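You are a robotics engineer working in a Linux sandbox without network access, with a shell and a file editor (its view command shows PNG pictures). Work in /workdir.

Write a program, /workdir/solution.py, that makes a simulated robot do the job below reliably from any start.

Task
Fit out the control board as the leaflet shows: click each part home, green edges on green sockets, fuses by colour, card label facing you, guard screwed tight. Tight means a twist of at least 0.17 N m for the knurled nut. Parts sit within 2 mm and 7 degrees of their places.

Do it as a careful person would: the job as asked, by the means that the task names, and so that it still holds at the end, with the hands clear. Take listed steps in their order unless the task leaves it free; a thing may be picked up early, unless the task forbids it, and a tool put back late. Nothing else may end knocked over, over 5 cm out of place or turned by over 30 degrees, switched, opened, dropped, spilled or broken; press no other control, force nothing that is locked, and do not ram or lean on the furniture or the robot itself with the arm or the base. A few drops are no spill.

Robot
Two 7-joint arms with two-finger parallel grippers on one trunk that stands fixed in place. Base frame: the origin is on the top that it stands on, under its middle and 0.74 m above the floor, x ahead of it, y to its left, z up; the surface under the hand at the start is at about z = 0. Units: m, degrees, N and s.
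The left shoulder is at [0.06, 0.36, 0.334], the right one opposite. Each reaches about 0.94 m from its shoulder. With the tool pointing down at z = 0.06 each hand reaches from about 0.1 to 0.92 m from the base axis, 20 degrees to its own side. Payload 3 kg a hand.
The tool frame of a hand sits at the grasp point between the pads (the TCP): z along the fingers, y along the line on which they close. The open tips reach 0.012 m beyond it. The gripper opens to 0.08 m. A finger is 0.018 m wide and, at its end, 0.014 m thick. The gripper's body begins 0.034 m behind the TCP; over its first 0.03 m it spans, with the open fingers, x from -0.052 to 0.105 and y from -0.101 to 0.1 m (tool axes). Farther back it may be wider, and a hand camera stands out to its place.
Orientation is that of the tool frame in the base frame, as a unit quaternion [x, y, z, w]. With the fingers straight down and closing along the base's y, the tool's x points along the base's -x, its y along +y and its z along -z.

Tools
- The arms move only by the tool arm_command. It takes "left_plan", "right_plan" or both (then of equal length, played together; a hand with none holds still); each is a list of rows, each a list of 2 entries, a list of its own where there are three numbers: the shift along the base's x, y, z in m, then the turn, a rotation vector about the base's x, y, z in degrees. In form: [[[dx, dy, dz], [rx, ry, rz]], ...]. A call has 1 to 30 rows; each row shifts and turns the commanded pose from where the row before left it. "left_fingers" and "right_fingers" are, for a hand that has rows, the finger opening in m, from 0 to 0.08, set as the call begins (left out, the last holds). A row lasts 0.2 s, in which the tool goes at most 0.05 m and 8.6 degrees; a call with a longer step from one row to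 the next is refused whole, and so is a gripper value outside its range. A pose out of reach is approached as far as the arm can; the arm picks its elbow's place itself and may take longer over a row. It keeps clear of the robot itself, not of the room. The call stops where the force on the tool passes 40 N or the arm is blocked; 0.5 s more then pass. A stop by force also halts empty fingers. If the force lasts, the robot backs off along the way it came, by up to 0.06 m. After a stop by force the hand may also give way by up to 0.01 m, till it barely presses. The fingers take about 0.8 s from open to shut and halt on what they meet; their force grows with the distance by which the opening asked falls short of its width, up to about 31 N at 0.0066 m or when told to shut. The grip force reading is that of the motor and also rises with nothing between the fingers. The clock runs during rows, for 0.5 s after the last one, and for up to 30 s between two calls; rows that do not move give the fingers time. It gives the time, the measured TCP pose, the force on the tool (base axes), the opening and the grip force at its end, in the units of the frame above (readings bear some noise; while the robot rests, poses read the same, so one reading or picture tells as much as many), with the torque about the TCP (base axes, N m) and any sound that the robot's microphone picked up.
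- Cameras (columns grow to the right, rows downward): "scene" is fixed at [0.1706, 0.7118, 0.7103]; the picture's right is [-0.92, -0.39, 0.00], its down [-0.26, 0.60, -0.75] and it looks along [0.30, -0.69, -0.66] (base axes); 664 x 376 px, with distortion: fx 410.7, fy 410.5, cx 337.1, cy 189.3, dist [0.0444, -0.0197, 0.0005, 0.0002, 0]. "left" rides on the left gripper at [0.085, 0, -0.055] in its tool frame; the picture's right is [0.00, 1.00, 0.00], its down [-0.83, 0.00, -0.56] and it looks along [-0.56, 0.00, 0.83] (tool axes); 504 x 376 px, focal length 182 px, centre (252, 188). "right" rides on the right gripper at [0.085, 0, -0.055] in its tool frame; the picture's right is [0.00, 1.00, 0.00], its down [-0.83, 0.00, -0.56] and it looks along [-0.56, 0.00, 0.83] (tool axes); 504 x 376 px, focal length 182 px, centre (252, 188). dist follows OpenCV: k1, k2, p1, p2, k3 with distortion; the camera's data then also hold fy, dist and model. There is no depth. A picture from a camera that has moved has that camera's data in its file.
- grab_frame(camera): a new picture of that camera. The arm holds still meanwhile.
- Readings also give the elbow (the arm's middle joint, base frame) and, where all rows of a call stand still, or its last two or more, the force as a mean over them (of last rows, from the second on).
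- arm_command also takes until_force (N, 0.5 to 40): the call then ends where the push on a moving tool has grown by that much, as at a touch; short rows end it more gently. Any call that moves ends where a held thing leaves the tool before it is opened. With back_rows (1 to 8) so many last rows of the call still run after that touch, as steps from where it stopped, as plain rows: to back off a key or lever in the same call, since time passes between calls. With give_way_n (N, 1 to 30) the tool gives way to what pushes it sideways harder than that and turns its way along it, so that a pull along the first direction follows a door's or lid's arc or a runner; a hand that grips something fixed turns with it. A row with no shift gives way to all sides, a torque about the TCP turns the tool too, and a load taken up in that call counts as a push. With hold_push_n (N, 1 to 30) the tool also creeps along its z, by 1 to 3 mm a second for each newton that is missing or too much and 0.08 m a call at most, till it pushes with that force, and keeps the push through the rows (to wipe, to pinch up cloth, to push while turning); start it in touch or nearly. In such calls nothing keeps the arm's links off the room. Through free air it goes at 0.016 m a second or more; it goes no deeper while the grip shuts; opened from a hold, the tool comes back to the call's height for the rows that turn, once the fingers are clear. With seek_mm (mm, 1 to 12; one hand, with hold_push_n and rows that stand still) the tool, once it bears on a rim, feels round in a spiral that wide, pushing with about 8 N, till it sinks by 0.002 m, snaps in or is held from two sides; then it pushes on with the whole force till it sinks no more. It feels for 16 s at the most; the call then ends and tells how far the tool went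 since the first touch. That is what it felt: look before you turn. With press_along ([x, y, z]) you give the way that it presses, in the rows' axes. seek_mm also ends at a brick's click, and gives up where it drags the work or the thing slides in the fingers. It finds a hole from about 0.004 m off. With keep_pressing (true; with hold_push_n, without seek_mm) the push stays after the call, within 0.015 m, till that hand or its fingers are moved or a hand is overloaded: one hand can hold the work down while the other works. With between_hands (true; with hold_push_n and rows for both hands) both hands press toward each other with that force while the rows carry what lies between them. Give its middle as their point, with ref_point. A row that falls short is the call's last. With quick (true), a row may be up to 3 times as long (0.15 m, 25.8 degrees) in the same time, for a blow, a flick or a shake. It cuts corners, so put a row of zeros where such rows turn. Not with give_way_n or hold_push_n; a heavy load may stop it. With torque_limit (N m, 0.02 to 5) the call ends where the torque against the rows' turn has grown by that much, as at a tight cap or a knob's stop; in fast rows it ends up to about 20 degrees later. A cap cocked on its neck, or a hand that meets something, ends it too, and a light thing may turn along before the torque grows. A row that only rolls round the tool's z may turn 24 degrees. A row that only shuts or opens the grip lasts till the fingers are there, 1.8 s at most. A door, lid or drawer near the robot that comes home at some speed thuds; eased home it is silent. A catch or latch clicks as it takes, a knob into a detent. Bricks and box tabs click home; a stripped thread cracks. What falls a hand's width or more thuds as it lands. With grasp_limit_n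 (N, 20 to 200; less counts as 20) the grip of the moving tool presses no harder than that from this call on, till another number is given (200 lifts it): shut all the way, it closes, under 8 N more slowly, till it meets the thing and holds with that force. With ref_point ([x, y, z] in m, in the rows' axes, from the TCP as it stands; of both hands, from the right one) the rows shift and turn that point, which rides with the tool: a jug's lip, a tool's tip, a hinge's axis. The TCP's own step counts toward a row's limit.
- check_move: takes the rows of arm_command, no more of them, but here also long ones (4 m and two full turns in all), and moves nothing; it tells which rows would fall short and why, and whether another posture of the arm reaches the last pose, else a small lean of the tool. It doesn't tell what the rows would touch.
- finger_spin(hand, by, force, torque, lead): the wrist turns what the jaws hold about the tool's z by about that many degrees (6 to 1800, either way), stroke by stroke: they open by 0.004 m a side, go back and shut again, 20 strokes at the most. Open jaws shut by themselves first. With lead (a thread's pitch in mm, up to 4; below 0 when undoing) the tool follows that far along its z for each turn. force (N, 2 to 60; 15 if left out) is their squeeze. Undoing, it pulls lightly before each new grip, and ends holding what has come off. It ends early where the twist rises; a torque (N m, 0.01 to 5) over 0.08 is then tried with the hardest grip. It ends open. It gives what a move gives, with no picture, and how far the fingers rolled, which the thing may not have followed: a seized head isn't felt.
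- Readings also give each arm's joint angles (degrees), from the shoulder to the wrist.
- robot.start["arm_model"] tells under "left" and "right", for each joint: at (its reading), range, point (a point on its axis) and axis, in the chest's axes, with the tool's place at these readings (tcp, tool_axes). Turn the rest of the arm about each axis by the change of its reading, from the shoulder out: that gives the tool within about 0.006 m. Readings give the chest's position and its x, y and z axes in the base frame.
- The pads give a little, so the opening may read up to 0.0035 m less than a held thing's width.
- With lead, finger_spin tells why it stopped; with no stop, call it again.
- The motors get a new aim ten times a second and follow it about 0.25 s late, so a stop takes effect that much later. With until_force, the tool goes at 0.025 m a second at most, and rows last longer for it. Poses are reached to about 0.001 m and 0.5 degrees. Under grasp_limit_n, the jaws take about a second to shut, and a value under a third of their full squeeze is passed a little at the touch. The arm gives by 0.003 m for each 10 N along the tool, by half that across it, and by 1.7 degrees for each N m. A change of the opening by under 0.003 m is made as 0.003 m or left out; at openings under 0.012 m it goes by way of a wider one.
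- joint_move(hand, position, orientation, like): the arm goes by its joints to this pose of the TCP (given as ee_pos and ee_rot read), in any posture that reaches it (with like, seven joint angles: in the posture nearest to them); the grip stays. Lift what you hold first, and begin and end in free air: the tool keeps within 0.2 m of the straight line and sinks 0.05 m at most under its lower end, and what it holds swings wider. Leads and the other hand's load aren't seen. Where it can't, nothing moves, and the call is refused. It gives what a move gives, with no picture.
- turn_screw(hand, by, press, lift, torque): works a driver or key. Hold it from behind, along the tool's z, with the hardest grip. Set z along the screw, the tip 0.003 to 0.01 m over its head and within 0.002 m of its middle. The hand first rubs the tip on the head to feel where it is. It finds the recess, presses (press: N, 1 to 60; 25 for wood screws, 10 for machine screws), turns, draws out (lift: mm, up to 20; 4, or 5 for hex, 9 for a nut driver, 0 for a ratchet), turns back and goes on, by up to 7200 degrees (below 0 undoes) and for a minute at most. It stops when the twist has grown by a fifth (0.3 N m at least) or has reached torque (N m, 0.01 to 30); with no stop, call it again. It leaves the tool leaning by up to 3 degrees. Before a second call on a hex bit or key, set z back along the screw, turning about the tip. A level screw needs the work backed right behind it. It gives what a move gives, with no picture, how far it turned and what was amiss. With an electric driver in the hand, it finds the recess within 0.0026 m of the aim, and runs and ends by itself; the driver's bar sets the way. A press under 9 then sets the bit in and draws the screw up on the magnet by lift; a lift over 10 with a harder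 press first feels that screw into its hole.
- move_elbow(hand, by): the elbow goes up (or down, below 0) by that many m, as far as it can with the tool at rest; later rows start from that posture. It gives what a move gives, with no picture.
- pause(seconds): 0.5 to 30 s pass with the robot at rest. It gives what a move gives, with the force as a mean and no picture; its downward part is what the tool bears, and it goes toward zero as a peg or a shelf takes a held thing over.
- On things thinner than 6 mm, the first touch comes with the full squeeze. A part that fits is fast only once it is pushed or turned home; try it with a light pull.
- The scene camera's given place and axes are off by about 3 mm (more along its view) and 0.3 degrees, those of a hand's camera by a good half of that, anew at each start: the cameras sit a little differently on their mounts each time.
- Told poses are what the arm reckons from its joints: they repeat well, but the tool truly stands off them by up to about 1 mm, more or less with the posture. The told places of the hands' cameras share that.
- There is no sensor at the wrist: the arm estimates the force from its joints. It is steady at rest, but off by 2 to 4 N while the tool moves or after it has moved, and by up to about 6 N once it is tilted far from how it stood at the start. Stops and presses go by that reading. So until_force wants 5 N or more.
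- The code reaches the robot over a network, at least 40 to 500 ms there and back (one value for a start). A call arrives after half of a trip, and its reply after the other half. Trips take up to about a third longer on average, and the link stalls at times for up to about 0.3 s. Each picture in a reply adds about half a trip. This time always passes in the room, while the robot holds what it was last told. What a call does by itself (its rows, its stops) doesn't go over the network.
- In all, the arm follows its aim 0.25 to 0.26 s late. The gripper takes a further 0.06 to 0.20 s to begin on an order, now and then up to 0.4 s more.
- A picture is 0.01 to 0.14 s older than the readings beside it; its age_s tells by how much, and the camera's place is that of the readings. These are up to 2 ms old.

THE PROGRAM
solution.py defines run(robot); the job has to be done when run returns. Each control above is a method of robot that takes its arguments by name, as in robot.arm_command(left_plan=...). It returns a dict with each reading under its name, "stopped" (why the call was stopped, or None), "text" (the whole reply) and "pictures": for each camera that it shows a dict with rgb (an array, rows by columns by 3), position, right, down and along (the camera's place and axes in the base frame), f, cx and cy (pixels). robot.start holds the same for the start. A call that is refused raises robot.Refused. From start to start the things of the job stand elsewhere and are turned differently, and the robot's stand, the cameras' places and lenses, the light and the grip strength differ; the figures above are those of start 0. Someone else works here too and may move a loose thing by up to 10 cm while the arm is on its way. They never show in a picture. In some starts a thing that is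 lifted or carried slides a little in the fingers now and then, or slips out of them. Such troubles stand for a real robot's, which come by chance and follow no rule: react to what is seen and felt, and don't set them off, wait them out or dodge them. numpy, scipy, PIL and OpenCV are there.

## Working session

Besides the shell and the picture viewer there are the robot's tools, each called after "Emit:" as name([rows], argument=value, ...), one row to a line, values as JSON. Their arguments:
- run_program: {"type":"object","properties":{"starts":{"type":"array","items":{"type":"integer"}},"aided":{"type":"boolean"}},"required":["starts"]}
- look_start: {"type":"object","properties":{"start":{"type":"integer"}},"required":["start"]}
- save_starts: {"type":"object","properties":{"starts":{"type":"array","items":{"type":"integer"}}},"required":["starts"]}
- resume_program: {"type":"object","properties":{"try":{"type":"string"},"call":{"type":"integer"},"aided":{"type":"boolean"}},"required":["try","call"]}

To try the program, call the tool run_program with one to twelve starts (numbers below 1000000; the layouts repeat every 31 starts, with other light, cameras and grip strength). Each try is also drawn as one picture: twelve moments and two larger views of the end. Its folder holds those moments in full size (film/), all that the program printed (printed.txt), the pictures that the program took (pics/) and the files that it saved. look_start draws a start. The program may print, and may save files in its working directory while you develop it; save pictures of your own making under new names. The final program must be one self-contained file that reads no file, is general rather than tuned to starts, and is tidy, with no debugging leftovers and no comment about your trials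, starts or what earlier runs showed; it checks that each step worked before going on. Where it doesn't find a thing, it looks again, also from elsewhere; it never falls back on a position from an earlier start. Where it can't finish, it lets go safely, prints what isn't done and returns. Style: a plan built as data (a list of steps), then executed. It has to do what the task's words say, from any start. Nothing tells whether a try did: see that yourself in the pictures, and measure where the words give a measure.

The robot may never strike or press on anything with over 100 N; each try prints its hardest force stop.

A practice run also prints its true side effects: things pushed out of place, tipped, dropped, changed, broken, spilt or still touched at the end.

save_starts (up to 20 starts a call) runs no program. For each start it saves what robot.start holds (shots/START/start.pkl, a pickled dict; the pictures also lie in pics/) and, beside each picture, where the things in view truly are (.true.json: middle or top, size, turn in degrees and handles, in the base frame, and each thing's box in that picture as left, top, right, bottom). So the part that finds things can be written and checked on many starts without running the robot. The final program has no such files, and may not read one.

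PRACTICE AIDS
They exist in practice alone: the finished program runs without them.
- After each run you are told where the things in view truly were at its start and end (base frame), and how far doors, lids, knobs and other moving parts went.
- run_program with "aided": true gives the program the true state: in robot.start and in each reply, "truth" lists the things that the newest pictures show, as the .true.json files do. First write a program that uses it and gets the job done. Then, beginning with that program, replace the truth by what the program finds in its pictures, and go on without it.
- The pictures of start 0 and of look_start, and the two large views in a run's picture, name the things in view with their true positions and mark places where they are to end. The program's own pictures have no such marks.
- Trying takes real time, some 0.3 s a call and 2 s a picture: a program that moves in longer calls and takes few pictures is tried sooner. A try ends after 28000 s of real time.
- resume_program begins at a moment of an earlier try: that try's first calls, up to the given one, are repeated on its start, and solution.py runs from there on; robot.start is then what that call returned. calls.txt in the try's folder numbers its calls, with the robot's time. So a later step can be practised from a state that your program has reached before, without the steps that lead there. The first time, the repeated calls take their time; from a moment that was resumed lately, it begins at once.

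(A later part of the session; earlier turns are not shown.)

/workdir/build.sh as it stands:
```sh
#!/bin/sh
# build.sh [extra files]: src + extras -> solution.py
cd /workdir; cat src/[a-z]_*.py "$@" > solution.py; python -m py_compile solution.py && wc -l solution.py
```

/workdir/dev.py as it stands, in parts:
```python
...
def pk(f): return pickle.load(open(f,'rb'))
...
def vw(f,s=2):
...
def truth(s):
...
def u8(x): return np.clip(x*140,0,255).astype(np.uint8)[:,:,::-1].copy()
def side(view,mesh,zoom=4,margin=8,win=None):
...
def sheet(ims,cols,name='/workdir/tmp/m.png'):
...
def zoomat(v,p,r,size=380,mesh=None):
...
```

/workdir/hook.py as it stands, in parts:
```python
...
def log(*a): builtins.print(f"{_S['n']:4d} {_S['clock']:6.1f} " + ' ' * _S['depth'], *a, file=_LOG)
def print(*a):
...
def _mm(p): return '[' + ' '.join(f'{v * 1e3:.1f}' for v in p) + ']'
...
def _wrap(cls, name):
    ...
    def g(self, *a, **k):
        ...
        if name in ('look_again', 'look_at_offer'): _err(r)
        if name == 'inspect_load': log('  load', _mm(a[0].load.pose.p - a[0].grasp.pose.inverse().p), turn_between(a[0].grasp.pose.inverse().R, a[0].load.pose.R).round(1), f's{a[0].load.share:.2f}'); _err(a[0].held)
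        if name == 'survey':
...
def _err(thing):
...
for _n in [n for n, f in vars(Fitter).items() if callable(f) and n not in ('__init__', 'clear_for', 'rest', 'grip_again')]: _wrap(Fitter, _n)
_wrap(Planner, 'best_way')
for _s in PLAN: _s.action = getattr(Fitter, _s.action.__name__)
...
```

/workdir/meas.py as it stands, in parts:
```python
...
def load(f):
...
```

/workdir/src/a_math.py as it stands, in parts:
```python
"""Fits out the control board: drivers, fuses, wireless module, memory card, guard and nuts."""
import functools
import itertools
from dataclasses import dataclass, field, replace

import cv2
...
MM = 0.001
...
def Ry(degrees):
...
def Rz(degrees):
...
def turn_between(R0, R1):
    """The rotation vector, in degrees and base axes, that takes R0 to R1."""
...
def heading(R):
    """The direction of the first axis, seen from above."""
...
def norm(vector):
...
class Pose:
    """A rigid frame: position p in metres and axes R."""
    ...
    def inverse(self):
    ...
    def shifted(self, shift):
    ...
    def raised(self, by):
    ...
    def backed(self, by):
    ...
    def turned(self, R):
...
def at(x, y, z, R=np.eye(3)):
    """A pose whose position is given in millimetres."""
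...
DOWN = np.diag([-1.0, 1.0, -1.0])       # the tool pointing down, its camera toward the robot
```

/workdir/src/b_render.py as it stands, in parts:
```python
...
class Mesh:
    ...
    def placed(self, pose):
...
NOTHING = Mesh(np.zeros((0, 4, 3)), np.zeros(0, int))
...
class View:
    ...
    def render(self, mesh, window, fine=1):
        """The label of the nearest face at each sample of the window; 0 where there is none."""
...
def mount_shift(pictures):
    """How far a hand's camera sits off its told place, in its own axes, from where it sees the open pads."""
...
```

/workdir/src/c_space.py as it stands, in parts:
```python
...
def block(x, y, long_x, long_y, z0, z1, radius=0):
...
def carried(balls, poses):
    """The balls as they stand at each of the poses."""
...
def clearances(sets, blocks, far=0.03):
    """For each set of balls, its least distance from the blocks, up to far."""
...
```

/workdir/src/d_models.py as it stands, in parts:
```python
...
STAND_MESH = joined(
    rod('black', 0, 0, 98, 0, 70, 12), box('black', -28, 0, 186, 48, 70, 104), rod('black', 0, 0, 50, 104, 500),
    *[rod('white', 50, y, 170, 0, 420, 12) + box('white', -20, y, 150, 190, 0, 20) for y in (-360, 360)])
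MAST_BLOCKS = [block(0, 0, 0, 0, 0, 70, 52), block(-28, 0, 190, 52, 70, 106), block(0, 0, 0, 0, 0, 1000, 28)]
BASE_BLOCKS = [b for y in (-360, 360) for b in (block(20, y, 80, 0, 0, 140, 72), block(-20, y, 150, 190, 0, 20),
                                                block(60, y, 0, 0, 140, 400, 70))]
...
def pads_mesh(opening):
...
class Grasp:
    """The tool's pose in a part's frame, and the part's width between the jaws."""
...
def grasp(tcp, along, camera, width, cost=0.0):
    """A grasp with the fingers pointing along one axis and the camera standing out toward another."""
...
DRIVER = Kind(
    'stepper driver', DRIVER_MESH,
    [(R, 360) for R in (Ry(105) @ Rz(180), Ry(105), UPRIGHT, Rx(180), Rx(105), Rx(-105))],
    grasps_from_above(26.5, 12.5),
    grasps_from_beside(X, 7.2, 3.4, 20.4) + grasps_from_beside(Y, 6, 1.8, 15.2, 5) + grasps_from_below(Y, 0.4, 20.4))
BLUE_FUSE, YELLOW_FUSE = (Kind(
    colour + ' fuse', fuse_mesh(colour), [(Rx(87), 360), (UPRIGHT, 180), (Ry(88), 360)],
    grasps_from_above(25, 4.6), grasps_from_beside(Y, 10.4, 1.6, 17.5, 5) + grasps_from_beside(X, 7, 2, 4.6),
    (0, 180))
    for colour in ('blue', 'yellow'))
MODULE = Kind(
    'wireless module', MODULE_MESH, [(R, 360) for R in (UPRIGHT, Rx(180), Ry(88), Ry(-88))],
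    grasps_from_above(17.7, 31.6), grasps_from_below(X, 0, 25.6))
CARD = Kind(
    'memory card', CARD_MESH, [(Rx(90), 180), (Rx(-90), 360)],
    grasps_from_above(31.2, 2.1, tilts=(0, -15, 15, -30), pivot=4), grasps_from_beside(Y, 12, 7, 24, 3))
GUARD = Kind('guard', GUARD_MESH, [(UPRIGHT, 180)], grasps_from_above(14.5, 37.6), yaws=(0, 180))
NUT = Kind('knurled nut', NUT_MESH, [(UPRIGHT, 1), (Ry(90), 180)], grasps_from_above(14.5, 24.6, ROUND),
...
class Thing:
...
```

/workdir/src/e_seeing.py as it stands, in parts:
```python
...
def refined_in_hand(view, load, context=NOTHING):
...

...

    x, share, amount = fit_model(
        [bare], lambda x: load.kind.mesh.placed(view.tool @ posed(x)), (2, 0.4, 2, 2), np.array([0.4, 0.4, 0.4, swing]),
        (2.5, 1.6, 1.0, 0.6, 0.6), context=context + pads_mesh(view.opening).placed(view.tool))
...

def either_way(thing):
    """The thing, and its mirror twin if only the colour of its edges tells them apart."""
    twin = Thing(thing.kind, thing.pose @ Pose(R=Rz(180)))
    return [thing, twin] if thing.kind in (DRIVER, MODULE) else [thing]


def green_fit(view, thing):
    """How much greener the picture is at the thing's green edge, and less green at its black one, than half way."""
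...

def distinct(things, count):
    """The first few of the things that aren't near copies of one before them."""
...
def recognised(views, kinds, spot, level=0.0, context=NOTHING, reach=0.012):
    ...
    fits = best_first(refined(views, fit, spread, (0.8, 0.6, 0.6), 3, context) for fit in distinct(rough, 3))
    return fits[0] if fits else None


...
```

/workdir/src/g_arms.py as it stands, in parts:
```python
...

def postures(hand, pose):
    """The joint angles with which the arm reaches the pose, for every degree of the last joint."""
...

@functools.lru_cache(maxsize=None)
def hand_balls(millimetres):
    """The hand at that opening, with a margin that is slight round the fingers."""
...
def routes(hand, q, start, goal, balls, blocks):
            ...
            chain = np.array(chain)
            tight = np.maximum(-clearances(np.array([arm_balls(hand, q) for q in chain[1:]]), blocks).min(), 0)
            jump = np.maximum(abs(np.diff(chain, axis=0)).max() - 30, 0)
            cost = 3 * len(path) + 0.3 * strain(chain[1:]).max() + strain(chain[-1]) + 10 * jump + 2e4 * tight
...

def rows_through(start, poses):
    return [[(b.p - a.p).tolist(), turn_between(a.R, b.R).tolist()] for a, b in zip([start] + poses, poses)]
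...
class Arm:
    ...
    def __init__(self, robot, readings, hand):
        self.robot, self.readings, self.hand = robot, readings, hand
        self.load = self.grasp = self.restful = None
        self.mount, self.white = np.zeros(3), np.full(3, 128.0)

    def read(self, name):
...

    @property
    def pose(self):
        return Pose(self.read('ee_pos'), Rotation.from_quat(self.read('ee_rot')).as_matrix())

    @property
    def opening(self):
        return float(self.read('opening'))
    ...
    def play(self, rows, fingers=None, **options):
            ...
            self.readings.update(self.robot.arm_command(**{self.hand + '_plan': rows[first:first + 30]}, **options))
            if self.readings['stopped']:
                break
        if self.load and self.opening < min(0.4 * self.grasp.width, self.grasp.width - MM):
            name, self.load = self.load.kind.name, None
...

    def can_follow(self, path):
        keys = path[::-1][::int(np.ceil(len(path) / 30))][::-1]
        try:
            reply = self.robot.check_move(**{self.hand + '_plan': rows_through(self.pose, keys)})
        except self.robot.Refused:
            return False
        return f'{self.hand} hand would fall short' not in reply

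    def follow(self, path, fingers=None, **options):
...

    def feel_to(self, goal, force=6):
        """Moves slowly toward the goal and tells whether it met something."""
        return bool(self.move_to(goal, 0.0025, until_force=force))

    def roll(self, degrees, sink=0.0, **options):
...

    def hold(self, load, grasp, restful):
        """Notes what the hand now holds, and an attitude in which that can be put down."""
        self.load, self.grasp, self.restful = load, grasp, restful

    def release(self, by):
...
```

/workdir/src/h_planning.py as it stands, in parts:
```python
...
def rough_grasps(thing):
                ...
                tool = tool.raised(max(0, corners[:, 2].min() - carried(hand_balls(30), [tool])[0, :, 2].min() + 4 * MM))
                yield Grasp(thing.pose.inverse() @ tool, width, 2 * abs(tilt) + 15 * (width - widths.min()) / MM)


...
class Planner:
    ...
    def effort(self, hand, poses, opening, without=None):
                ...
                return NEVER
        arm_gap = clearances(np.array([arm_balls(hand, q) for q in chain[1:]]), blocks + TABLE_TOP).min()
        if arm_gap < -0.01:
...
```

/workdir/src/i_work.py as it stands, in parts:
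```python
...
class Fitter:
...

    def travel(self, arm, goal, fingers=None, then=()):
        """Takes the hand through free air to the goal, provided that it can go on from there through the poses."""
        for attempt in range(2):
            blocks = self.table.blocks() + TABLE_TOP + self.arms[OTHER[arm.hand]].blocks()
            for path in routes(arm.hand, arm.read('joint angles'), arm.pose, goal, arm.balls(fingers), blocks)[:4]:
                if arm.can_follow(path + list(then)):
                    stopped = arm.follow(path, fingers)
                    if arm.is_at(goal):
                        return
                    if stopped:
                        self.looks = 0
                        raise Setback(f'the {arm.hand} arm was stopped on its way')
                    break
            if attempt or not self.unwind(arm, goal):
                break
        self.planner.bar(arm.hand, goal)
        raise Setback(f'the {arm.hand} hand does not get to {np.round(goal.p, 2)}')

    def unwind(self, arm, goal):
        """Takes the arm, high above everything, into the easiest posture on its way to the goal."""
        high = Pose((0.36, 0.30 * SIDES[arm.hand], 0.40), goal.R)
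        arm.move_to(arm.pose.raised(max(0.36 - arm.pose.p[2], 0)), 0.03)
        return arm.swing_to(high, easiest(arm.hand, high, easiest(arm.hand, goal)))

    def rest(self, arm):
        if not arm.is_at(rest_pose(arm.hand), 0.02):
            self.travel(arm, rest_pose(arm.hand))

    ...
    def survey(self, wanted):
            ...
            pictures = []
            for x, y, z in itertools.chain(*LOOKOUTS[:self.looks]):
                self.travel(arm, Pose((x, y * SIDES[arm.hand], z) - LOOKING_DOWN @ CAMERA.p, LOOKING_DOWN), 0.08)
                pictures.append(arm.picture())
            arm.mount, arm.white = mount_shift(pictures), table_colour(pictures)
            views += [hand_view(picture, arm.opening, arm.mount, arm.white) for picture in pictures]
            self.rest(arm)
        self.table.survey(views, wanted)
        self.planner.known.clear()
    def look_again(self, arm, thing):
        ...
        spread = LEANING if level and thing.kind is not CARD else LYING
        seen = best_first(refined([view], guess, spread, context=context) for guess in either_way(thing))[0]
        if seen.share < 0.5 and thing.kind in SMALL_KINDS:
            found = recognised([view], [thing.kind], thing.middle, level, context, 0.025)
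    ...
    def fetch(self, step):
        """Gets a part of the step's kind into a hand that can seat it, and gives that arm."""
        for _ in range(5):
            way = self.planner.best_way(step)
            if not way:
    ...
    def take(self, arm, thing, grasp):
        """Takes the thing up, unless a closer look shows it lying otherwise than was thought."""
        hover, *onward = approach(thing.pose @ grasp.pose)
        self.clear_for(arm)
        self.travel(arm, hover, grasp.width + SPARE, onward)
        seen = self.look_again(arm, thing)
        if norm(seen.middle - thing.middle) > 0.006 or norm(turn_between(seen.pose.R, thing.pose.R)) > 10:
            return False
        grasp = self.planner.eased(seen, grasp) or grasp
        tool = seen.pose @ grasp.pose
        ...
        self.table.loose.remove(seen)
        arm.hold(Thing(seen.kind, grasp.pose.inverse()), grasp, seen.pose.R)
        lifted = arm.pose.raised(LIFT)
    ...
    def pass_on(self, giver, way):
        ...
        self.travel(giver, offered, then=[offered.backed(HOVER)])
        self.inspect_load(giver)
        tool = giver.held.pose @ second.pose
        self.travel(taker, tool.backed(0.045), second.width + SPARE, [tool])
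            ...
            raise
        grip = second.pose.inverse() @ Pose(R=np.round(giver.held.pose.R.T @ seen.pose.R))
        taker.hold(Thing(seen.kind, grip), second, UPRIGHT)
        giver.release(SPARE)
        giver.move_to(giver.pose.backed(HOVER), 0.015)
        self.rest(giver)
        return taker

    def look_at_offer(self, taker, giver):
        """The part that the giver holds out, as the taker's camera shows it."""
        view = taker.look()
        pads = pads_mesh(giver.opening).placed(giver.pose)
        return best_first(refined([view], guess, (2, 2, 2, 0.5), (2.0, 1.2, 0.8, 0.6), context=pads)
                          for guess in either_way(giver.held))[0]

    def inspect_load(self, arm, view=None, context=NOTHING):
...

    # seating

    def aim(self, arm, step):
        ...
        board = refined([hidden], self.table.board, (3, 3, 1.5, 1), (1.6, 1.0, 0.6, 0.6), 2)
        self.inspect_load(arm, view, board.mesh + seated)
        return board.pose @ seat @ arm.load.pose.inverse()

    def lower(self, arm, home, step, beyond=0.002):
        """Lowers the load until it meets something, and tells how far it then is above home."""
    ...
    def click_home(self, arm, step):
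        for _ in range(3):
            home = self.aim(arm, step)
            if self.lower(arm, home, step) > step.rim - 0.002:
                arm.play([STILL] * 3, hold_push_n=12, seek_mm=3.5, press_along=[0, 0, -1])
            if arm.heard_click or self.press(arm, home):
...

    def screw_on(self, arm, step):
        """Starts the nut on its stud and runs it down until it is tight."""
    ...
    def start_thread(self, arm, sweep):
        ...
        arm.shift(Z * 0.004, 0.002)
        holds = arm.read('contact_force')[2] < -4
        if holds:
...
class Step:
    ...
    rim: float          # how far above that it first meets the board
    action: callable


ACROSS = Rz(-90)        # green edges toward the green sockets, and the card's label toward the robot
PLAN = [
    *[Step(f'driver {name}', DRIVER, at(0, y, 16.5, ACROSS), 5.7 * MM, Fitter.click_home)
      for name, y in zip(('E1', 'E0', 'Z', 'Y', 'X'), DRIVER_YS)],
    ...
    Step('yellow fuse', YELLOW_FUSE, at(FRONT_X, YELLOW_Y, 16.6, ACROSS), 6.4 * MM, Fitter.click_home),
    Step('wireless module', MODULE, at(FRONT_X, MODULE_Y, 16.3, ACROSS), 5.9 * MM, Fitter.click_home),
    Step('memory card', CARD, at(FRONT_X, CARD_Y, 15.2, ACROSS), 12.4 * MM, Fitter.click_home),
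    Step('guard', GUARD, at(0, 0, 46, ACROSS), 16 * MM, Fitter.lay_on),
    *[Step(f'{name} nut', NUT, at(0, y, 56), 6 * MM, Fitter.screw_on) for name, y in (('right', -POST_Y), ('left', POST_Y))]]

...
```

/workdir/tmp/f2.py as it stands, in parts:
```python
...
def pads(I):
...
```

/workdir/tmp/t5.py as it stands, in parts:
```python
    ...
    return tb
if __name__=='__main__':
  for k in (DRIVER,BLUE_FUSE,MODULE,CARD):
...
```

```bash
cd /workdir && python - <<'EOF'
import re
def sub(f,a,b,n=1):
    s=open(f).read(); assert s.count(a)>=1,(f,a); open(f,'w').write(s.replace(a,b) if n==0 else s.replace(a,b,n))
e='src/e_seeing.py'
sub(e,'''def either_way(thing):
    """The thing, and its mirror twin if only the colour of its edges tells them apart."""
    twin = Thing(thing.kind, thing.pose @ Pose(R=Rz(180)))
    return [thing, twin] if thing.kind in (DRIVER, MODULE) else [thing]


''','')
sub(e,'''def distinct(things, count):''','''def right_way_round(views, thing):
    """The thing, or else the thing turned about, if the pictures show its green edge on the other side."""
    twin = replace(thing, pose=thing.pose @ Pose(R=Rz(180)))
    keyed = thing.kind in (DRIVER, MODULE)
    return twin if keyed and sum(green_fit(view, twin) - green_fit(view, thing) for view in views) > 2 else thing


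def distinct(things, count):''')
sub(e,'''    return fits[0] if fits else None
''','''    return right_way_round(views, fits[0]) if fits else None
''')
sub(e,"(2, 0.4, 2, 2), np.array([0.4, 0.4, 0.4, swing])","(1, 0.3, 1.3, 1), np.array([0.4, 0.4, 0.4, swing])")
g='src/g_arms.py'
sub(g,'''def postures(hand, pose):''','''def arm_gaps(hand, postures, blocks):
    """How far the wrist and the forearm stay from the blocks, and from the other arm's shoulder, in each posture."""
    other = block(*shoulder(OTHER[hand])[:2] / MM, 0, 0, 290, 660, 168)
    return clearances(np.array([arm_balls(hand, q) for q in postures]), blocks + [other])


def postures(hand, pose):''')
# keep the order of definitions sensible
s=open(g).read(); m=re.search(r'def arm_gaps.*?\n\n\n',s,re.S); s=s.replace(m[0],'').replace('@functools.lru_cache(maxsize=None)\ndef hand_balls',m[0].replace('hand, postures, blocks','hand, chain, blocks').replace('in postures]','in chain]')+'@functools.lru_cache(maxsize=None)\ndef hand_balls'); open(g,'w').write(s)
sub(g,'''            tight = np.maximum(-clearances(np.array([arm_balls(hand, q) for q in chain[1:]]), blocks).min(), 0)
''','''            gaps = arm_gaps(hand, chain, blocks)
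            tight = max(min(gaps[0], 0) - gaps.min(), 0)
''')
sub(g,'''def rows_through(''','''class Unreachable(Setback):
    """An arm finds no way to a pose."""


def rows_through(''')
sub(g,'''        self.load = self.grasp = self.restful = None
''','''        self.load = self.grasp = self.restful = None
        self.clicked = False
''')
sub(g,'''    @property
    def heard_click(self):
        return any(line.startswith('heard') and ('snap' in line or 'click' in line) for line in self.readings['text'].split('\\n'))

''','''    @property
    def force(self):
        return self.read('contact_force')

''')
sub(g,'''            if self.readings['stopped']:
                break
''','''            self.clicked |= bool(re.search(r'^heard.*(snap|click)', self.readings['text'], re.MULTILINE))
            if self.readings['stopped']:
                break
''')
sub('src/a_math.py','import itertools\n','import itertools\nimport re\n')
sub(g,'''    def can_follow(self, path):
        keys = path[::-1][::int(np.ceil(len(path) / 30))][::-1]
        try:
            reply = self.robot.check_move(**{self.hand + '_plan': rows_through(self.pose, keys)})
        except self.robot.Refused:
            return False
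        return f'{self.hand} hand would fall short' not in reply
''','''    def hindrance(self, path):
        """What would keep the arm from following the path, if anything."""
        keys = path[::-1][::int(np.ceil(len(path) / 30))][::-1]
        try:
            reply = self.robot.check_move(**{self.hand + '_plan': rows_through(self.pose, keys)})
        except self.robot.Refused as refusal:
            return str(refusal)
        return reply.get(f'{self.hand} hand would fall short')
''')
sub(g,'''    def feel_to(self, goal, force=6):
        """Moves slowly toward the goal and tells whether it met something."""
        return bool(self.move_to(goal, 0.0025, until_force=force))
''','''    def feel_to(self, goal):
        """Moves slowly toward the goal and tells whether it met something."""
        return bool(self.move_to(goal, 0.002, until_force=6))

    def bear_down(self, force, **options):
        self.play([STILL] * 3, hold_push_n=force, press_along=[0, 0, -1], **options)
''')
sub(g,'''    def hold(self, load, grasp, restful):
        """Notes what the hand now holds, and an attitude in which that can be put down."""
        self.load, self.grasp, self.restful = load, grasp, restful
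''','''    def hold(self, kind, grasp, restful):
        """Notes what the hand now holds and how, and an attitude in which that can be put down."""
        self.load, self.grasp, self.restful = Thing(kind, grasp.pose.inverse()), grasp, restful

    def inspect_load(self, view, context=NOTHING):
        """Finds out from the hand's own picture how the load now sits between the pads."""
        seen = refined_in_hand(view, Thing(self.load.kind, self.grasp.pose.inverse()), context)
        if seen.share > 0.2:
            self.load = seen

    def check_way_round(self, view):
        """Notes it if the picture shows the load's green edge on the other side than was thought."""
        about = Pose(R=np.round(right_way_round([view], self.held).pose.R.T @ self.held.pose.R))
        self.grasp = replace(self.grasp, pose=about @ self.grasp.pose)
        self.load.pose = self.load.pose @ about
''')
h='src/h_planning.py'
sub(h,"arm_gap = clearances(np.array([arm_balls(hand, q) for q in chain[1:]]), blocks + TABLE_TOP).min()","arm_gap = arm_gaps(hand, chain[1:], blocks + TABLE_TOP).min()")
sub(h,'''                yield Grasp(thing.pose.inverse() @ tool, width, 2 * abs(tilt) + 15 * (width - widths.min()) / MM)
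''','''                on_pins = 300 * abs(turn[:, 1] @ R[:, 2]) * (thing.kind is not NUT)
                yield Grasp(thing.pose.inverse() @ tool, width, 3 * abs(tilt) + 15 * (width - widths.min()) / MM + on_pins)
''')
w='src/i_work.py'
s=open(w).read()
a=s.index('    def travel(self'); b=s.index('    def rest(self')
s=s[:a]+'''    def travel(self, arm, goal, fingers=None, then=()):
        """Takes the hand through free air to the goal, provided that it can go on from there through the poses."""
        blocks = self.table.blocks() + TABLE_TOP + self.arms[OTHER[arm.hand]].blocks()
        for unwound in (False, True):
            hindrance = ''
            for path in routes(arm.hand, arm.read('joint angles'), arm.pose, goal, arm.balls(fingers), blocks)[:4]:
                if not (hindrance := arm.hindrance(path + list(then))):
                    stopped = arm.follow(path, fingers)
                    if arm.is_at(goal):
                        return
                    if stopped:
                        self.looks = 0
                        raise Setback(f'the {arm.hand} arm was stopped on its way')
                    break
            hopeless = 'no clear posture' in (hindrance or '') or clearances(carried(arm.balls(), [goal]), blocks)[0] < -0.01
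            if unwound or hopeless or not self.unwind(arm, goal):
                break
        self.planner.bar(arm.hand, goal)
        raise Unreachable(f'the {arm.hand} hand does not get to {np.round(goal.p, 2)}')

    def unwind(self, arm, goal):
        """Takes the arm, high above everything, into the easiest posture on its way to the goal."""
        high = Pose((0.36, 0.30 * SIDES[arm.hand], 0.40), goal.R)
        arm.move_to(arm.pose.raised(max(0.36 - arm.pose.p[2], 0)), 0.03)
        return arm.swing_to(high, easiest(arm.hand, high, easiest(arm.hand, goal)))

'''+s[b:]
a=s.index('            for x, y, z in itertools.chain(*LOOKOUTS'); b=s.index('            views += [hand_view')
s=s[:a]+'''            for x, y, z in itertools.chain(*LOOKOUTS[:self.looks]):
                with contextlib.suppress(Unreachable):
                    self.travel(arm, Pose((x, y * SIDES[arm.hand], z) - LOOKING_DOWN @ CAMERA.p, LOOKING_DOWN), 0.08)
                    pictures.append(arm.picture())
            if len(pictures) > 2:
                arm.mount, arm.white = mount_shift(pictures), table_colour(pictures)
'''+s[b:]
s=s.replace('''        seen = best_first(refined([view], guess, spread, context=context) for guess in either_way(thing))[0]
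''','''        seen = right_way_round([view], refined([view], thing, spread, context=context))
''')
s=s.replace('''        for _ in range(5):
            way = self.planner.best_way(step)''','''        for _ in range(10):
            way = self.planner.best_way(step)''')
s=s.replace('''        self.travel(arm, hover, grasp.width + SPARE, onward)
        seen = self.look_again''','''        try:
            self.travel(arm, hover, grasp.width + SPARE, onward)
        except Unreachable:
            return False
        seen = self.look_again''')
s=s.replace('"""Takes the thing up, unless a closer look shows it lying otherwise than was thought."""','"""Takes the thing up, unless the hand doesn\'t get there or a closer look shows it lying otherwise."""')
s=s.replace("arm.hold(Thing(seen.kind, grasp.pose.inverse()), grasp, seen.pose.R)","arm.hold(seen.kind, grasp, seen.pose.R)")
s=s.replace("        self.inspect_load(giver)\n","        giver.inspect_load(giver.look())\n")
s=s.replace('''        grip = second.pose.inverse() @ Pose(R=np.round(giver.held.pose.R.T @ seen.pose.R))
        taker.hold(Thing(seen.kind, grip), second, UPRIGHT)
''','''        taker.hold(seen.kind, second, UPRIGHT)
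''')
s=s.replace('''        self.rest(giver)
        return taker
''','''        self.rest(giver)
        taker.check_way_round(taker.look())
        return taker
''')
a=s.index('        view = taker.look()\n'); b=s.index('    # seating')
s=s[:a]+'''        pads = pads_mesh(giver.opening).placed(giver.pose)
        return refined([taker.look()], giver.held, (2, 2, 2, 0.5), (2.0, 1.2, 0.8, 0.6), context=pads)

'''+s[b:]
s=s.replace("self.inspect_load(arm, view, board.mesh + seated)","arm.inspect_load(view, board.mesh + seated)")
a=s.index('    def lower(self'); b=s.index('    def screw_on')
s=s[:a]+'''    def lower(self, arm, home, step):
        """Lowers the load until it bears on something, and tells how far it then is above home."""
        above = home.raised(step.rim + 0.005)
        arm.follow(line(arm.pose, arm.pose.raised(max(above.p[2] - arm.pose.p[2], 0)), 0.005) + [])
        arm.move_to(above, 0.008)
        if arm.feel_to(home.raised(-0.003)):
            arm.bear_down(6)
        return arm.pose.p[2] - home.p[2]

    def gauge(self, arm, home, step):
        """The picture leaves open how far off the load is along the line of sight. Setting it on the rim tells."""
        part = home @ arm.load.pose
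        early = self.lower(arm, part.turned(Rz(step.skew)) @ arm.load.pose.inverse(), step) - step.rim
        sight = home @ CAMERA.p - part.p
        return home.shifted(sight * np.clip(early, -0.004, 0.004) / sight[2])

    def leave(self, arm, step):
        """Lets go of the seated load and lifts the hand off."""
        self.table.seated.append(Thing(step.kind, arm.held.pose))
        arm.release(0.008)
        arm.shift(Z * 0.05, 0.015)

    def click_home(self, arm, step):
        arm.clicked = False
        for radius in (1.2, 2.5, 3.5):
            home = self.gauge(arm, self.aim(arm, step), step)
            if self.lower(arm, home, step) > step.rim - 0.002:
                arm.bear_down(10, seek_mm=radius)
            if arm.pose.p[2] - home.p[2] < step.rim - 0.002 and self.press(arm, home):
                return self.leave(arm, step)
            arm.shift(Z * 0.02, 0.005)
        raise Setback(f'the {step.kind.name} does not click home')

    def press(self, arm, home):
        """Presses straight down, harder and harder, until the load clicks home, and then eases off."""
        start, given = arm.force, np.zeros(3)
        for _ in range(14):
            if arm.clicked or arm.force[2] > 32 or arm.pose.p[2] < home.p[2] - 0.007:
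                break
            shift = np.r_[(arm.force - start)[:2] * 0.1, max((arm.force[2] - 35) * 0.3, -2)] * MM
            given += shift
            if arm.play([[shift.tolist(), STILL[1]], STILL]):
                return arm.clicked
        if arm.force[2] > 6:
            arm.shift(np.r_[-given[:2], (arm.force[2] - 3) * 0.3 * MM], 0.005)
        return arm.clicked

    def lay_on(self, arm, step):
        for _ in range(3):
            home = self.aim(arm, step)
            if self.lower(arm, home, step) > 0.004:
                arm.bear_down(8, seek_mm=3.5)
            if arm.pose.p[2] - home.p[2] < 0.003:
                return self.leave(arm, step)
            arm.shift(Z * 0.02, 0.005)
        raise Setback(f'the {step.kind.name} does not go down over the posts')

'''+s[b:]
s=s.replace("        arm.follow(line(arm.pose, arm.pose.raised(max(above.p[2] - arm.pose.p[2], 0)), 0.005) + [])\n        arm.move_to(above, 0.008)\n",
"        if arm.pose.p[2] < above.p[2]:\n            arm.shift(Z * (above.p[2] - arm.pose.p[2]), 0.005)\n        arm.move_to(above, 0.008)\n")
s=s.replace('''            home = self.aim(arm, step)
            self.lower(arm, home, step)
''','''            home = self.gauge(arm, self.aim(arm, step), step)
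            self.lower(arm, home, step)
''')
s=s.replace("arm.read('contact_force')[2] < -4","arm.force[2] < -4")
s=s.replace('''    action: callable
''','''    action: callable
    skew: float = 20    # the turn with which it can't go in
''')
s=s.replace("at(0, y, 16.5, ACROSS), 5.7 * MM","at(0, y, 17.1, ACROSS), 6 * MM").replace("MODULE_Y, 16.3, ACROSS), 5.9 * MM","MODULE_Y, 17.1, ACROSS), 6 * MM").replace("CARD_Y, 15.2, ACROSS), 12.4 * MM","CARD_Y, 14.9, ACROSS), 13.7 * MM").replace("6 * MM, Fitter.screw_on)","6 * MM, Fitter.screw_on, 0)")
open(w,'w').write(s)
sub('src/a_math.py','import functools\n','import contextlib\nimport functools\n')
k='hook.py'
sub(k,"        if name == 'inspect_load': log('  load', _mm(a[0].load.pose.p - a[0].grasp.pose.inverse().p), turn_between(a[0].grasp.pose.inverse().R, a[0].load.pose.R).round(1), f's{a[0].load.share:.2f}'); _err(a[0].held)",
"        if name == 'inspect_load': log('  load', _mm(self.load.pose.p - self.grasp.pose.inverse().p), f'sw{turn_between(self.grasp.pose.inverse().R, self.load.pose.R)[1]:.1f}', f's{self.load.share:.2f}'); _err(self.held)")
sub(k,"_wrap(Planner, 'best_way')","_wrap(Planner, 'best_way'); _wrap(Arm, 'inspect_load')")
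EOF
./build.sh hook.py; grep -n "hold_push\|press_along" runs/021_start26/calls.txt | head -3; grep -h "n=12" runs/021_start26/log.txt | head -2 | cut -c1-420
```

```text
1894 solution.py
  59  134.6    . r arm_c 3 n=12 mm=3.5 along=[0, 0, -1] -> [343.2 -13.8 43.7]y90 l0,-0 F [-0.4, -0.2, -0.1] T 0.13 op 0.0122 36.9 q 34 21 13 146 -18 15 -26 stopped in row 3 (right hand): it sank and bears again, or is held from two sides ['the right tool went since the first touch: [0.0002, 0.001, -0.0063]']
  75  158.4    . r arm_c 3 n=12 mm=3.5 along=[0, 0, -1] -> [343.1 -17.2 43.4]y90 l3,-0 F [-1.5, 0.5, -0.7] T -0.04 op 0.0122 36.9 q 32 21 14 147 -18 11 -28 stopped in row 3 (right hand): it sank and bears again, or is held from two sides ['the right tool went since the first touch: [-0.0003, -0.001, 0.0002]']
```

```bash
cd /workdir && export OMP_NUM_THREADS=1; (python tmp/t5.py 4 9 10 11 > tmp/o1.txt &  python tmp/t5.py 14 15 16 23 > tmp/o2.txt; wait); cat tmp/o1.txt tmp/o2.txt
```

```text
4: drL>157 drR~445 drL>76 drR~623 drL>78 drR~777 drL>78 drR~953 drL>74 [blue fuse NONE] fuL~306 fuL>122 moR~439 moR71 caL256 guR73 nuR225 nuR431 t43
9: drL>61 drR>202 drL>532 drL>681 drR~417 drL>62 fuL>152 fuR>181 moR91 caL205 guL27 nuL166 [left nut NONE] t7
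10: drR>80 drL>88 drR>223 drR>278 drR~738 drL>60 fuL>146 fuL~331 fuL>116 moL673 caL76 guL28 nuR126 [left nut NONE] t10
11: drR>102 drR>286 drR~302 drR>84 drR~615 drL>73 [driver X NONE] fuL~551 fuL>121 fuL>114 moL632 caR788 guL30 nuR204 nuR234 t15
14: drR>146 drR>222 drL>753 drL~445 drL>70 [driver X NONE] fuL>186 fuL~310 fuL>119 moL205 caL89 guR121 nuR125 nuR~370 nuR158 t23
15: drL>136 drR>177 drL>420 drL>928 drL~436 drL>72 fuL~557 fuL>119 fuL>155 moR208 caL255 guL19 nuL123 [left nut NONE] t11
16: drR>174 drL>359 drR>388 drL~534 drL>68 drL~1202 drL>68 fuL>133 fuL~377 fuL>124 moR77 caR847 guL29 nuL~472 nuL118 [left nut NONE] t15
23: drL>93 drR>98 drR~625 drL>70 drR~861 drL>73 [driver X NONE] fuL>186 fuL>183 moR~377 moR64 caL214 guR22 nuR129 nuR155 t14
```

```bash
cd /workdir && export OMP_NUM_THREADS=1; cat > tmp/t6.py <<'EOF'
exec(open('/workdir/tmp/t5.py').read().split("if __name__")[0])
for s,k in ((9,NUT),(10,NUT),(15,NUT),(16,NUT),(4,BLUE_FUSE),(11,DRIVER),(14,DRIVER),(23,DRIVER)):
    tb=load_table(s); pl=Planner(tb); st=[x for x in PLAN if x.kind is k][-1]
    allp=[t for t in tb.loose if t.kind is k]
    order=[DRIVER,BLUE_FUSE,YELLOW_FUSE,MODULE,CARD,GUARD,NUT]
    for t in allp:
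        tb.loose=[u for u in load_table(s).loose if order.index(u.kind)>order.index(k)]+[t]
        rg=list(rough_grasps(t)); e=[g for g in (pl.eased(t,g) for g in rg) if g]
        c={h:min([pl.taking(h,t,g) for g in e],default=NEVER) for h in SIDES}
        if min(c.values())>1500: print(s,k.name,t.middle,'h%.0f'%heading(t.pose.R),t.pose.R[2],len(rg),len(e),c,'board',tb.board.pose.p[:2],'rack',tb.rack.middle[:2],'%.0f'%heading(tb.rack.pose.R))
        elif k is NUT: print(s,'nut',t.middle,c,[pl.stroke(h,st)[0] for h in SIDES])
EOF
python tmp/t6.py
```

```text
9 nut [ 0.194 -0.002  0.008] {'left': np.float64(53.944853362942396), 'right': np.float64(53.53506163092843)} [np.float64(62.24866518813906), np.float64(9.015603295127676)]
9 knurled nut [ 0.091 -0.002  0.007] h-3 [0. 0. 1.] 96 0 {'left': inf, 'right': inf} board [0.343 0.09 ] rack [ 0.232 -0.138] 81
10 nut [0.174 0.122 0.007] {'left': np.float64(138.86129240737168), 'right': np.float64(18.24500874897468)} [np.float64(60.8348634361715), np.float64(8.997729426717115)]
10 knurled nut [0.104 0.017 0.007] h-6 [0. 0. 1.] 96 0 {'left': inf, 'right': inf} board [0.344 0.09 ] rack [ 0.323 -0.175] 107
15 nut [ 0.307 -0.293  0.007] {'left': np.float64(14.407088096937807), 'right': np.float64(160.43681143356685)} [np.float64(12.231048643458706), np.float64(6.632831144028501)]
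15 knurled nut [ 0.572 -0.177  0.007] h-2 [0. 0. 1.] 96 0 {'left': inf, 'right': inf} board [ 0.344 -0.01 ] rack [ 0.235 -0.209] 80
16 nut [0.413 0.101 0.007] {'left': np.float64(30.376704245300918), 'right': np.float64(10.829789267632407)} [np.float64(89.48165701590318), np.float64(8.438624351207949)]
16 knurled nut [ 0.067 -0.041  0.007] h-10 [0. 0. 1.] 96 0 {'left': inf, 'right': inf} board [0.294 0.04 ] rack [ 0.178 -0.221] 64
11 stepper driver [0.078 0.04  0.009] h-27 [ 0.966  0.    -0.259] 48 0 {'left': inf, 'right': inf} board [0.293 0.04 ] rack [ 0.15  -0.173] 104
14 stepper driver [0.141 0.439 0.009] h103 [ 0.966  0.    -0.259] 48 0 {'left': inf, 'right': inf} board [0.344 0.14 ] rack [ 0.242 -0.134] 113
23 stepper driver [0.095 0.036 0.007] h53 [ 0.966  0.    -0.259] 48 0 {'left': inf, 'right': inf} board [0.344 0.09 ] rack [ 0.22  -0.153] 108
```

```bash
cd /workdir && export OMP_NUM_THREADS=1; cat > tmp/t7.py <<'EOF'
exec(open('/workdir/dev.py').read())
ims=[]
for s,p,n in ((9,(0.091,-0.002,0.007),'s2r'),(16,(0.067,-0.041,0.007),'s2r'),(11,(0.078,0.04,0.009),'s2l'),(14,(0.141,0.439,0.009),'s3l'),(15,(0.572,-0.177,0.007),'s1r'),(23,(0.095,0.036,0.007),'s2l')):
    t=min(truth(s),key=lambda t:norm(np.array(t['centre'])-p)); print(s,t['name'],t['centre'])
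    ims.append(zoomat(vw(f'sv/{s}/x_{n}.pkl',s),np.array(p)+[0,0,.02],0.12,400,STAND_MESH))
sheet(ims,3)
for s in range(31):
    o=[(t['name'][-6:],t['centre'][:2]) for t in truth(s) if t['name'].split()[-1] in('driver','fuse','module','nut') and (norm(t['centre'][:2])<0.15 or norm(np.abs(t['centre'][:2])-[.05,.36])<0.16)]
    if o: print(s,o)
EOF
python tmp/t7.py
```

```text
9 knurled nut [0.092, -0.002, 0.007]
16 knurled nut [0.068, -0.041, 0.007]
11 stepper driver [0.079, 0.038, 0.008]
14 stepper driver [0.141, 0.439, 0.008]
15 knurled nut [0.57, -0.177, 0.007]
23 stepper driver [0.098, 0.036, 0.008]
(800, 1200, 3)
1 [('module', [0.161, 0.255])]
3 [('driver', [0.153, 0.245])]
4 [('driver', [0.091, 0.207]), ('driver', [0.096, 0.058]), ('fuse', [0.098, -0.074]), ('ed nut', [0.071, 0.115])]
5 [('driver', [0.052, 0.081]), ('module', [0.137, 0.243])]
7 [('driver', [0.112, 0.073]), ('fuse', [0.144, 0.0]), ('ed nut', [0.113, 0.234])]
8 [('driver', [0.166, 0.26]), ('fuse', [0.134, 0.014])]
9 [('ed nut', [0.092, -0.002])]
10 [('ed nut', [0.103, 0.018])]
11 [('driver', [0.079, 0.038])]
12 [('driver', [0.163, 0.255]), ('driver', [0.183, 0.4])]
13 [('driver', [0.165, 0.302]), ('driver', [0.145, 0.242])]
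14 [('driver', [0.141, 0.439]), ('ed nut', [0.118, 0.031])]
15 [('driver', [0.107, 0.211]), ('driver', [0.143, -0.009])]
16 [('driver', [0.051, 0.212]), ('ed nut', [0.068, -0.041])]
17 [('module', [0.095, 0.099])]
18 [('driver', [0.048, 0.211]), ('ed nut', [0.111, -0.023])]
22 [('driver', [0.182, 0.32]), ('ed nut', [0.081, 0.092])]
23 [('driver', [0.098, 0.036])]
24 [('ed nut', [0.207, -0.375])]
27 [('ed nut', [0.166, -0.263])]
28 [('module', [0.167, 0.293])]
30 [('module', [0.108, 0.237])]
```

View /workdir/tmp/m.png

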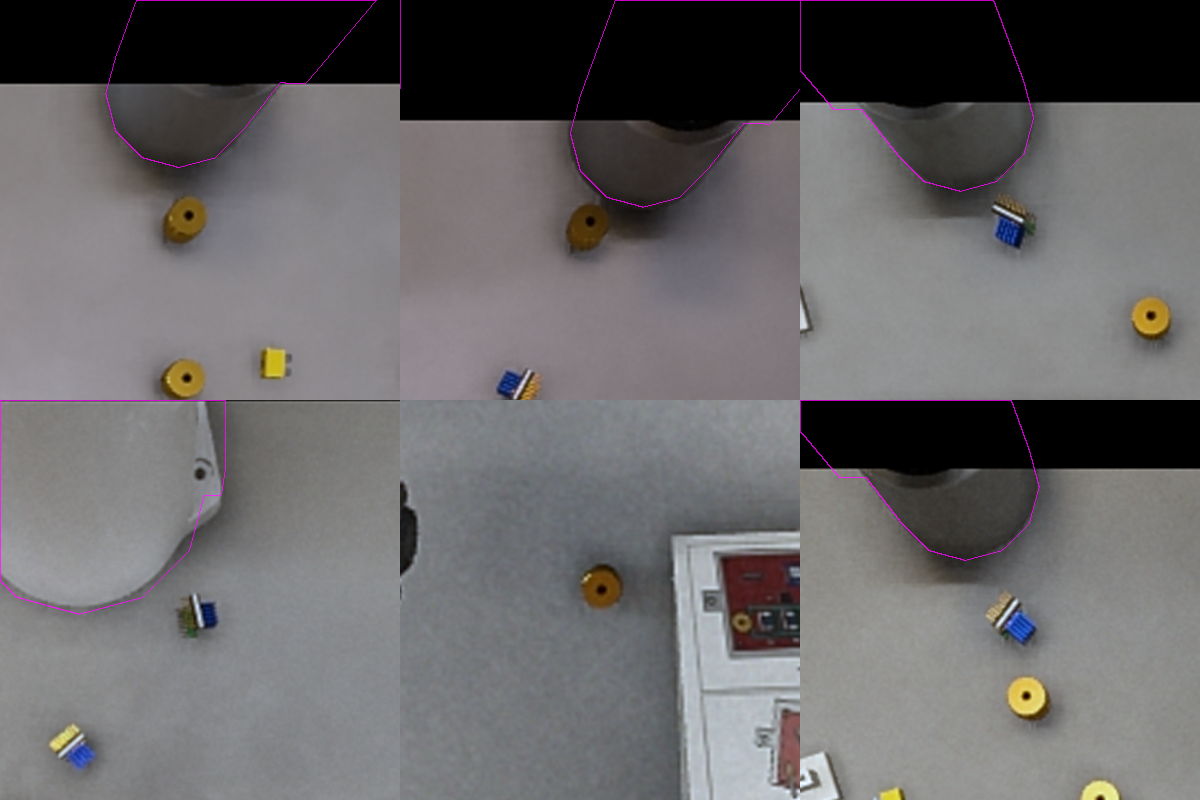

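```bash
cd /workdir && cat > tmp/probe.py <<'EOF'


def run(robot):
    import pickle, re
    f = Fitter(robot); out = []
    for arm in f.arms.values():
        arm.shift((-0.03, 0, max(0.34 - arm.pose.p[2], 0)), 0.03)
    L, R = f.arms['left'], f.arms['right']
    def fan(A, centre, phis, r0, r1):
        for tilt, flip in ((50, 0), (40, 0), (25, 0), (0, 180), (-15, 180), (-22, 180)):
            for phi, psi in itertools.product(phis, (-45, -20, 0, 20, 45)):
                Rr = Rz(phi + psi + flip) @ Ry(tilt) @ DOWN
                path = [Pose(np.r_[centre, 0.015] + Rz(phi) @ X * r, Rr) for r in np.linspace(r0, r1, 26)]
                best = None
                for long_way in (0, 1):
                    yaw = (phi + psi + flip + 180) % 360 - 180; yaw -= long_way * np.copysign(360, yaw)
                    if abs(yaw) > 230: continue
                    pre = [Pose((0.33, A.pose.p[1], 0.25), Rz(yaw * s) @ DOWN) for s in (0.5, 1)] + [path[0].backed(0.08)]
                    t = robot.check_move(**{A.hand + '_plan': rows_through(A.pose, pre + path)}).get(A.hand + ' hand would fall short')
                    rows = [int(x) for x in re.findall(r'\d+', t.split('(')[0])] if t else []
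                    first = min([x for x in rows if x > 3], default=30) - 4
                    if best is None or first > best[0]: best = (first, t)
                p = path[min(best[0], 25)]
                out.append((A.hand, centre, tilt, flip, phi, psi, best[0], p.p, p.R, best[1]))
    f.rest(L)
    f.travel(R, Pose((0.38, -0.12, 0.30), DOWN), 0.036)
    fan(R, (0.0, 0.0), (-60, -30, 0, 30), 0.14, 0.055)
    for k, (p, Rr) in enumerate((((0.22, -0.12, 0.16), Rz(-30) @ Ry(30) @ DOWN), ((0.25, 0.0, 0.16), Ry(30) @ DOWN))):
        f.table.clutter = []
        f.travel(R, Pose(p, Rr)); pickle.dump(R.picture(), open(f'mast{k}.pkl', 'wb'))
    f.rest(R)
    f.travel(L, Pose((0.38, 0.2, 0.30), DOWN), 0.036)
    fan(L, (0.05, 0.36), (-90, -45, 0, 45), 0.20, 0.10)
    pickle.dump(out, open('probe.pkl', 'wb'))
EOF
./build.sh tmp/probe.py
```

```text
1856 solution.py
```

Emit:
run_program(starts=[0])

```text
start 0: the program ran to its end; ended at 89 s after 340 calls; force stops 0; side effects: none; picture: runs/023_start0/film.png
truly, at the start (base frame, m): driver guard middle [0.534, -0.148, 0.005], turned 5.0 degrees; stepper driver middle [0.401, 0.289, 0.008], turned -91.0 degrees; stepper driver middle [0.383, 0.353, 0.008], turned 113.0 degrees; stepper driver middle [0.43, 0.171, 0.008], turned 175.0 degrees; stepper driver middle [0.236, 0.237, 0.008], turned -89.0 degrees; stepper driver middle [0.323, 0.319, 0.008], turned 119.0 degrees; fuse middle [0.355, -0.09, 0.002], turned -111.0 degrees; fuse middle [0.307, -0.068, 0.002], turned -103.0 degrees; wireless module middle [0.442, 0.042, 0.007], turned 81.0 degrees; knurled nut middle [0.344, -0.144, 0.007], turned -158.0 degrees; knurled nut middle [0.417, -0.061, 0.007], turned 137.0 degrees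; leaflet middle [0.607, 0.19, 0.133], turned -99.0 degrees; slot rack middle [0.237, -0.12, 0.009], turned -80.0 degrees
truly, at the end (base frame, m): driver guard middle [0.534, -0.148, 0.005], turned 5.0 degrees; stepper driver middle [0.401, 0.289, 0.008], turned -91.0 degrees; stepper driver middle [0.383, 0.353, 0.008], turned 113.0 degrees; stepper driver middle [0.43, 0.171, 0.008], turned 175.0 degrees; stepper driver middle [0.236, 0.237, 0.008], turned -89.0 degrees; stepper driver middle [0.323, 0.319, 0.008], turned 119.0 degrees; fuse middle [0.355, -0.09, 0.002], turned -111.0 degrees; fuse middle [0.307, -0.068, 0.002], turned -103.0 degrees; wireless module middle [0.442, 0.042, 0.007], turned 81.0 degrees; knurled nut middle [0.344, -0.144, 0.007], turned -158.0 degrees; knurled nut middle [0.417, -0.061, 0.007], turned 137.0 degrees; leaflet middle [0.607, 0.19, 0.133], turned -99.0 degrees; ring gear middle [0.185, -0.8, 0.008], turned -90.0 degrees; cross brace middle [0.35, -0.755, 0.005], turned -82.0 degrees; sun gear middle [0.35, -0.865, 0.034], turned -80.0 degrees; gearbox base middle [0.25, -1.025, 0.034], turned -90.0 degrees
```

```bash
cd /workdir && cat > tmp/p2.py <<'EOF'
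exec(open('/workdir/dev.py').read())
import re
D=pk('runs/023_start0/probe.pkl'); last=None
for h,c,tilt,flip,phi,psi,n,p,R,t in D:
    if (h,tilt)!=last: print(); print(h,tilt,end=': '); last=(h,tilt)
    if psi==-45: print('| %d:'%phi,end=' ')
    why='' if n>25 else re.search(r'\(row \d+: ([^;]*)',t)[1]; why='b' if 'body' in why else 'j' if 'joint' in why else 'o' if 'other' in why else 's' if why else ''
    g=clearances(carried(hand_balls(36),[Pose(p,R)]),MAST_BLOCKS+BASE_BLOCKS,.1)[0]
    print('%.0f%s/%.0f'%(norm(p[:2]-c)*1e3,why,g*1e3),end=' ')
print(set(re.search(r'\(row \d+: ([^;]*)',d[-1])[1][:40] for d in D if d[-1]))
ims=[]
for k in (0,1):
    d=pk(f'runs/023_start0/mast{k}.pkl'); v=hand_view(d,.036,np.zeros(3),np.full(3,128.)); v.image=v.image**.6
    im=u8(v.image); L=v.render(STAND_MESH,v.whole)//6; e=(L!=np.roll(L,1,0))|(L!=np.roll(L,1,1)); im[e]=(255,0,255); ims.append(im)
sheet(ims,2)
EOF
python tmp/p2.py
```

```text
right 50: | -60: 140j/12 140j/12 140j/27 140j/27 65b/-8 | -30: 140j/30 55/-15 55/-15 55/-15 65b/-15 | 0: 65b/-15 55/-15 55/-15 55/-15 65b/-15 | 30: 65b/-15 55/-15 55/-15 55/-15 65o/-15 
right 40: | -60: 140j/26 140j/26 140j/35 140j/35 69b/-12 | -30: 140j/18 55/-15 55/-15 55b/-15 69b/-15 | 0: 69b/-15 55b/-15 55/-15 55b/-15 69b/-15 | 30: 69b/-15 55b/-15 55/-15 55/-15 69o/-15 
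right 25: | -60: 140j/9 140j/6 140j/11 140j/22 79j/-16 | -30: 140j/8 79b/-15 89b/-15 89b/-15 72b/-19 | 0: 72b/-19 82b/-15 82b/-15 82b/-15 72b/-19 | 30: 72b/-19 86b/-15 89b/-15 79b/-15 72o/-15 
right 0: | -60: 140j/13 140j/30 140j/33 140j/29 140j/-7 | -30: 89b/-19 82b/-16 79b/-19 82b/-19 86b/-19 | 0: 89b/-19 82b/-19 79b/-19 82b/-19 89b/-19 | 30: 89b/-19 82b/-19 79b/-19 82b/-16 140b/13 
right -15: | -60: 140j/20 140j/26 140j/47 140j/42 140j/6 | -30: 89j/-11 69b/-12 69b/-16 69b/-19 75b/-19 | 0: 75b/-19 72b/-19 65b/-18 69b/-19 75b/-19 | 30: 75b/-19 69b/-19 65b/-17 69b/-12 140b/26 
right -22: | -60: 140j/14 140j/22 140j/52 140j/46 140j/12 | -30: 140j/32 62b/-13 58b/-16 62b/-18 72b/-19 | 0: 72b/-19 62b/-19 58b/-17 62b/-19 75b/-18 | 30: 72b/-19 62b/-18 62b/-16 62b/-13 140b/32 
left 50: | -90: 200b/-13 200b/-17 200b/-17 200b/-17 200b/-10 | -45: 132b/9 132b/7 128b/5 132b/7 132b/11 | 0: 132b/7 132b/4 132b/6 132b/4 132b/7 | 45: 128b/7 124b/-1 120b/-3 120b/-5 200b/77 
left 40: | -90: 200b/1 200b/-7 140b/6 140b/4 136b/7 | -45: 144b/9 148b/5 148b/7 148b/6 140b/9 | 0: 140b/4 148b/2 148b/4 152b/6 144b/8 | 45: 136b/5 140b/-2 140b/-1 200b/57 200b/65 
left 25: | -90: 200j/17 168b/8 168b/8 164b/4 148j/1 | -45: 156b/8 176b/9 176b/9 176b/11 152j/11 | 0: 156j/9 176b/7 176b/6 176b/7 160b/12 | 45: 200b/55 200b/35 200b/33 200b/33 200b/50 
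left 0: | -90: 200j/12 200j/-3 200j/1 200j/18 200j/16 | -45: 200j/42 200j/63 200j/66 200b/61 200j/36 | 0: 200b/36 200b/59 200j/63 200b/59 200b/36 | 45: 200b/36 200b/61 200b/66 200b/63 200b/42 
left -15: | -90: 200j/4 200j/-15 200j/-12 200j/7 200j/6 | -45: 200j/54 168j/45 200j/79 188j/64 200j/48 | 0: 200b/49 200b/73 200j/76 200b/73 200b/49 | 45: 200b/48 200b/76 200b/79 200b/76 200b/54 
left -22: | -90: 200j/2 200b/-15 200b/-15 200j/14 156j/20 | -45: 156j/23 148j/32 180j/67 164j/47 160j/19 | 0: 164b/23 200b/80 184j/68 172j/52 164j/23 | 45: 200b/54 200b/83 200b/87 200b/83 200b/60 {'joint 2, 4 at its end (1 is at the shoul', 'joint 1, 4 at its end (1 is at the shoul', 'joint 2, 7 at its end (1 is at the shoul', 'the arm would meet the other arm', 'joint 2, 4, 7 at its end (1 is at the sh', 'joint 4 at its end (1 is at the shoulder', 'joint 4, 7 at its end (1 is at the shoul', "the arm would meet the robot's body"}
(376, 1008, 3)
```

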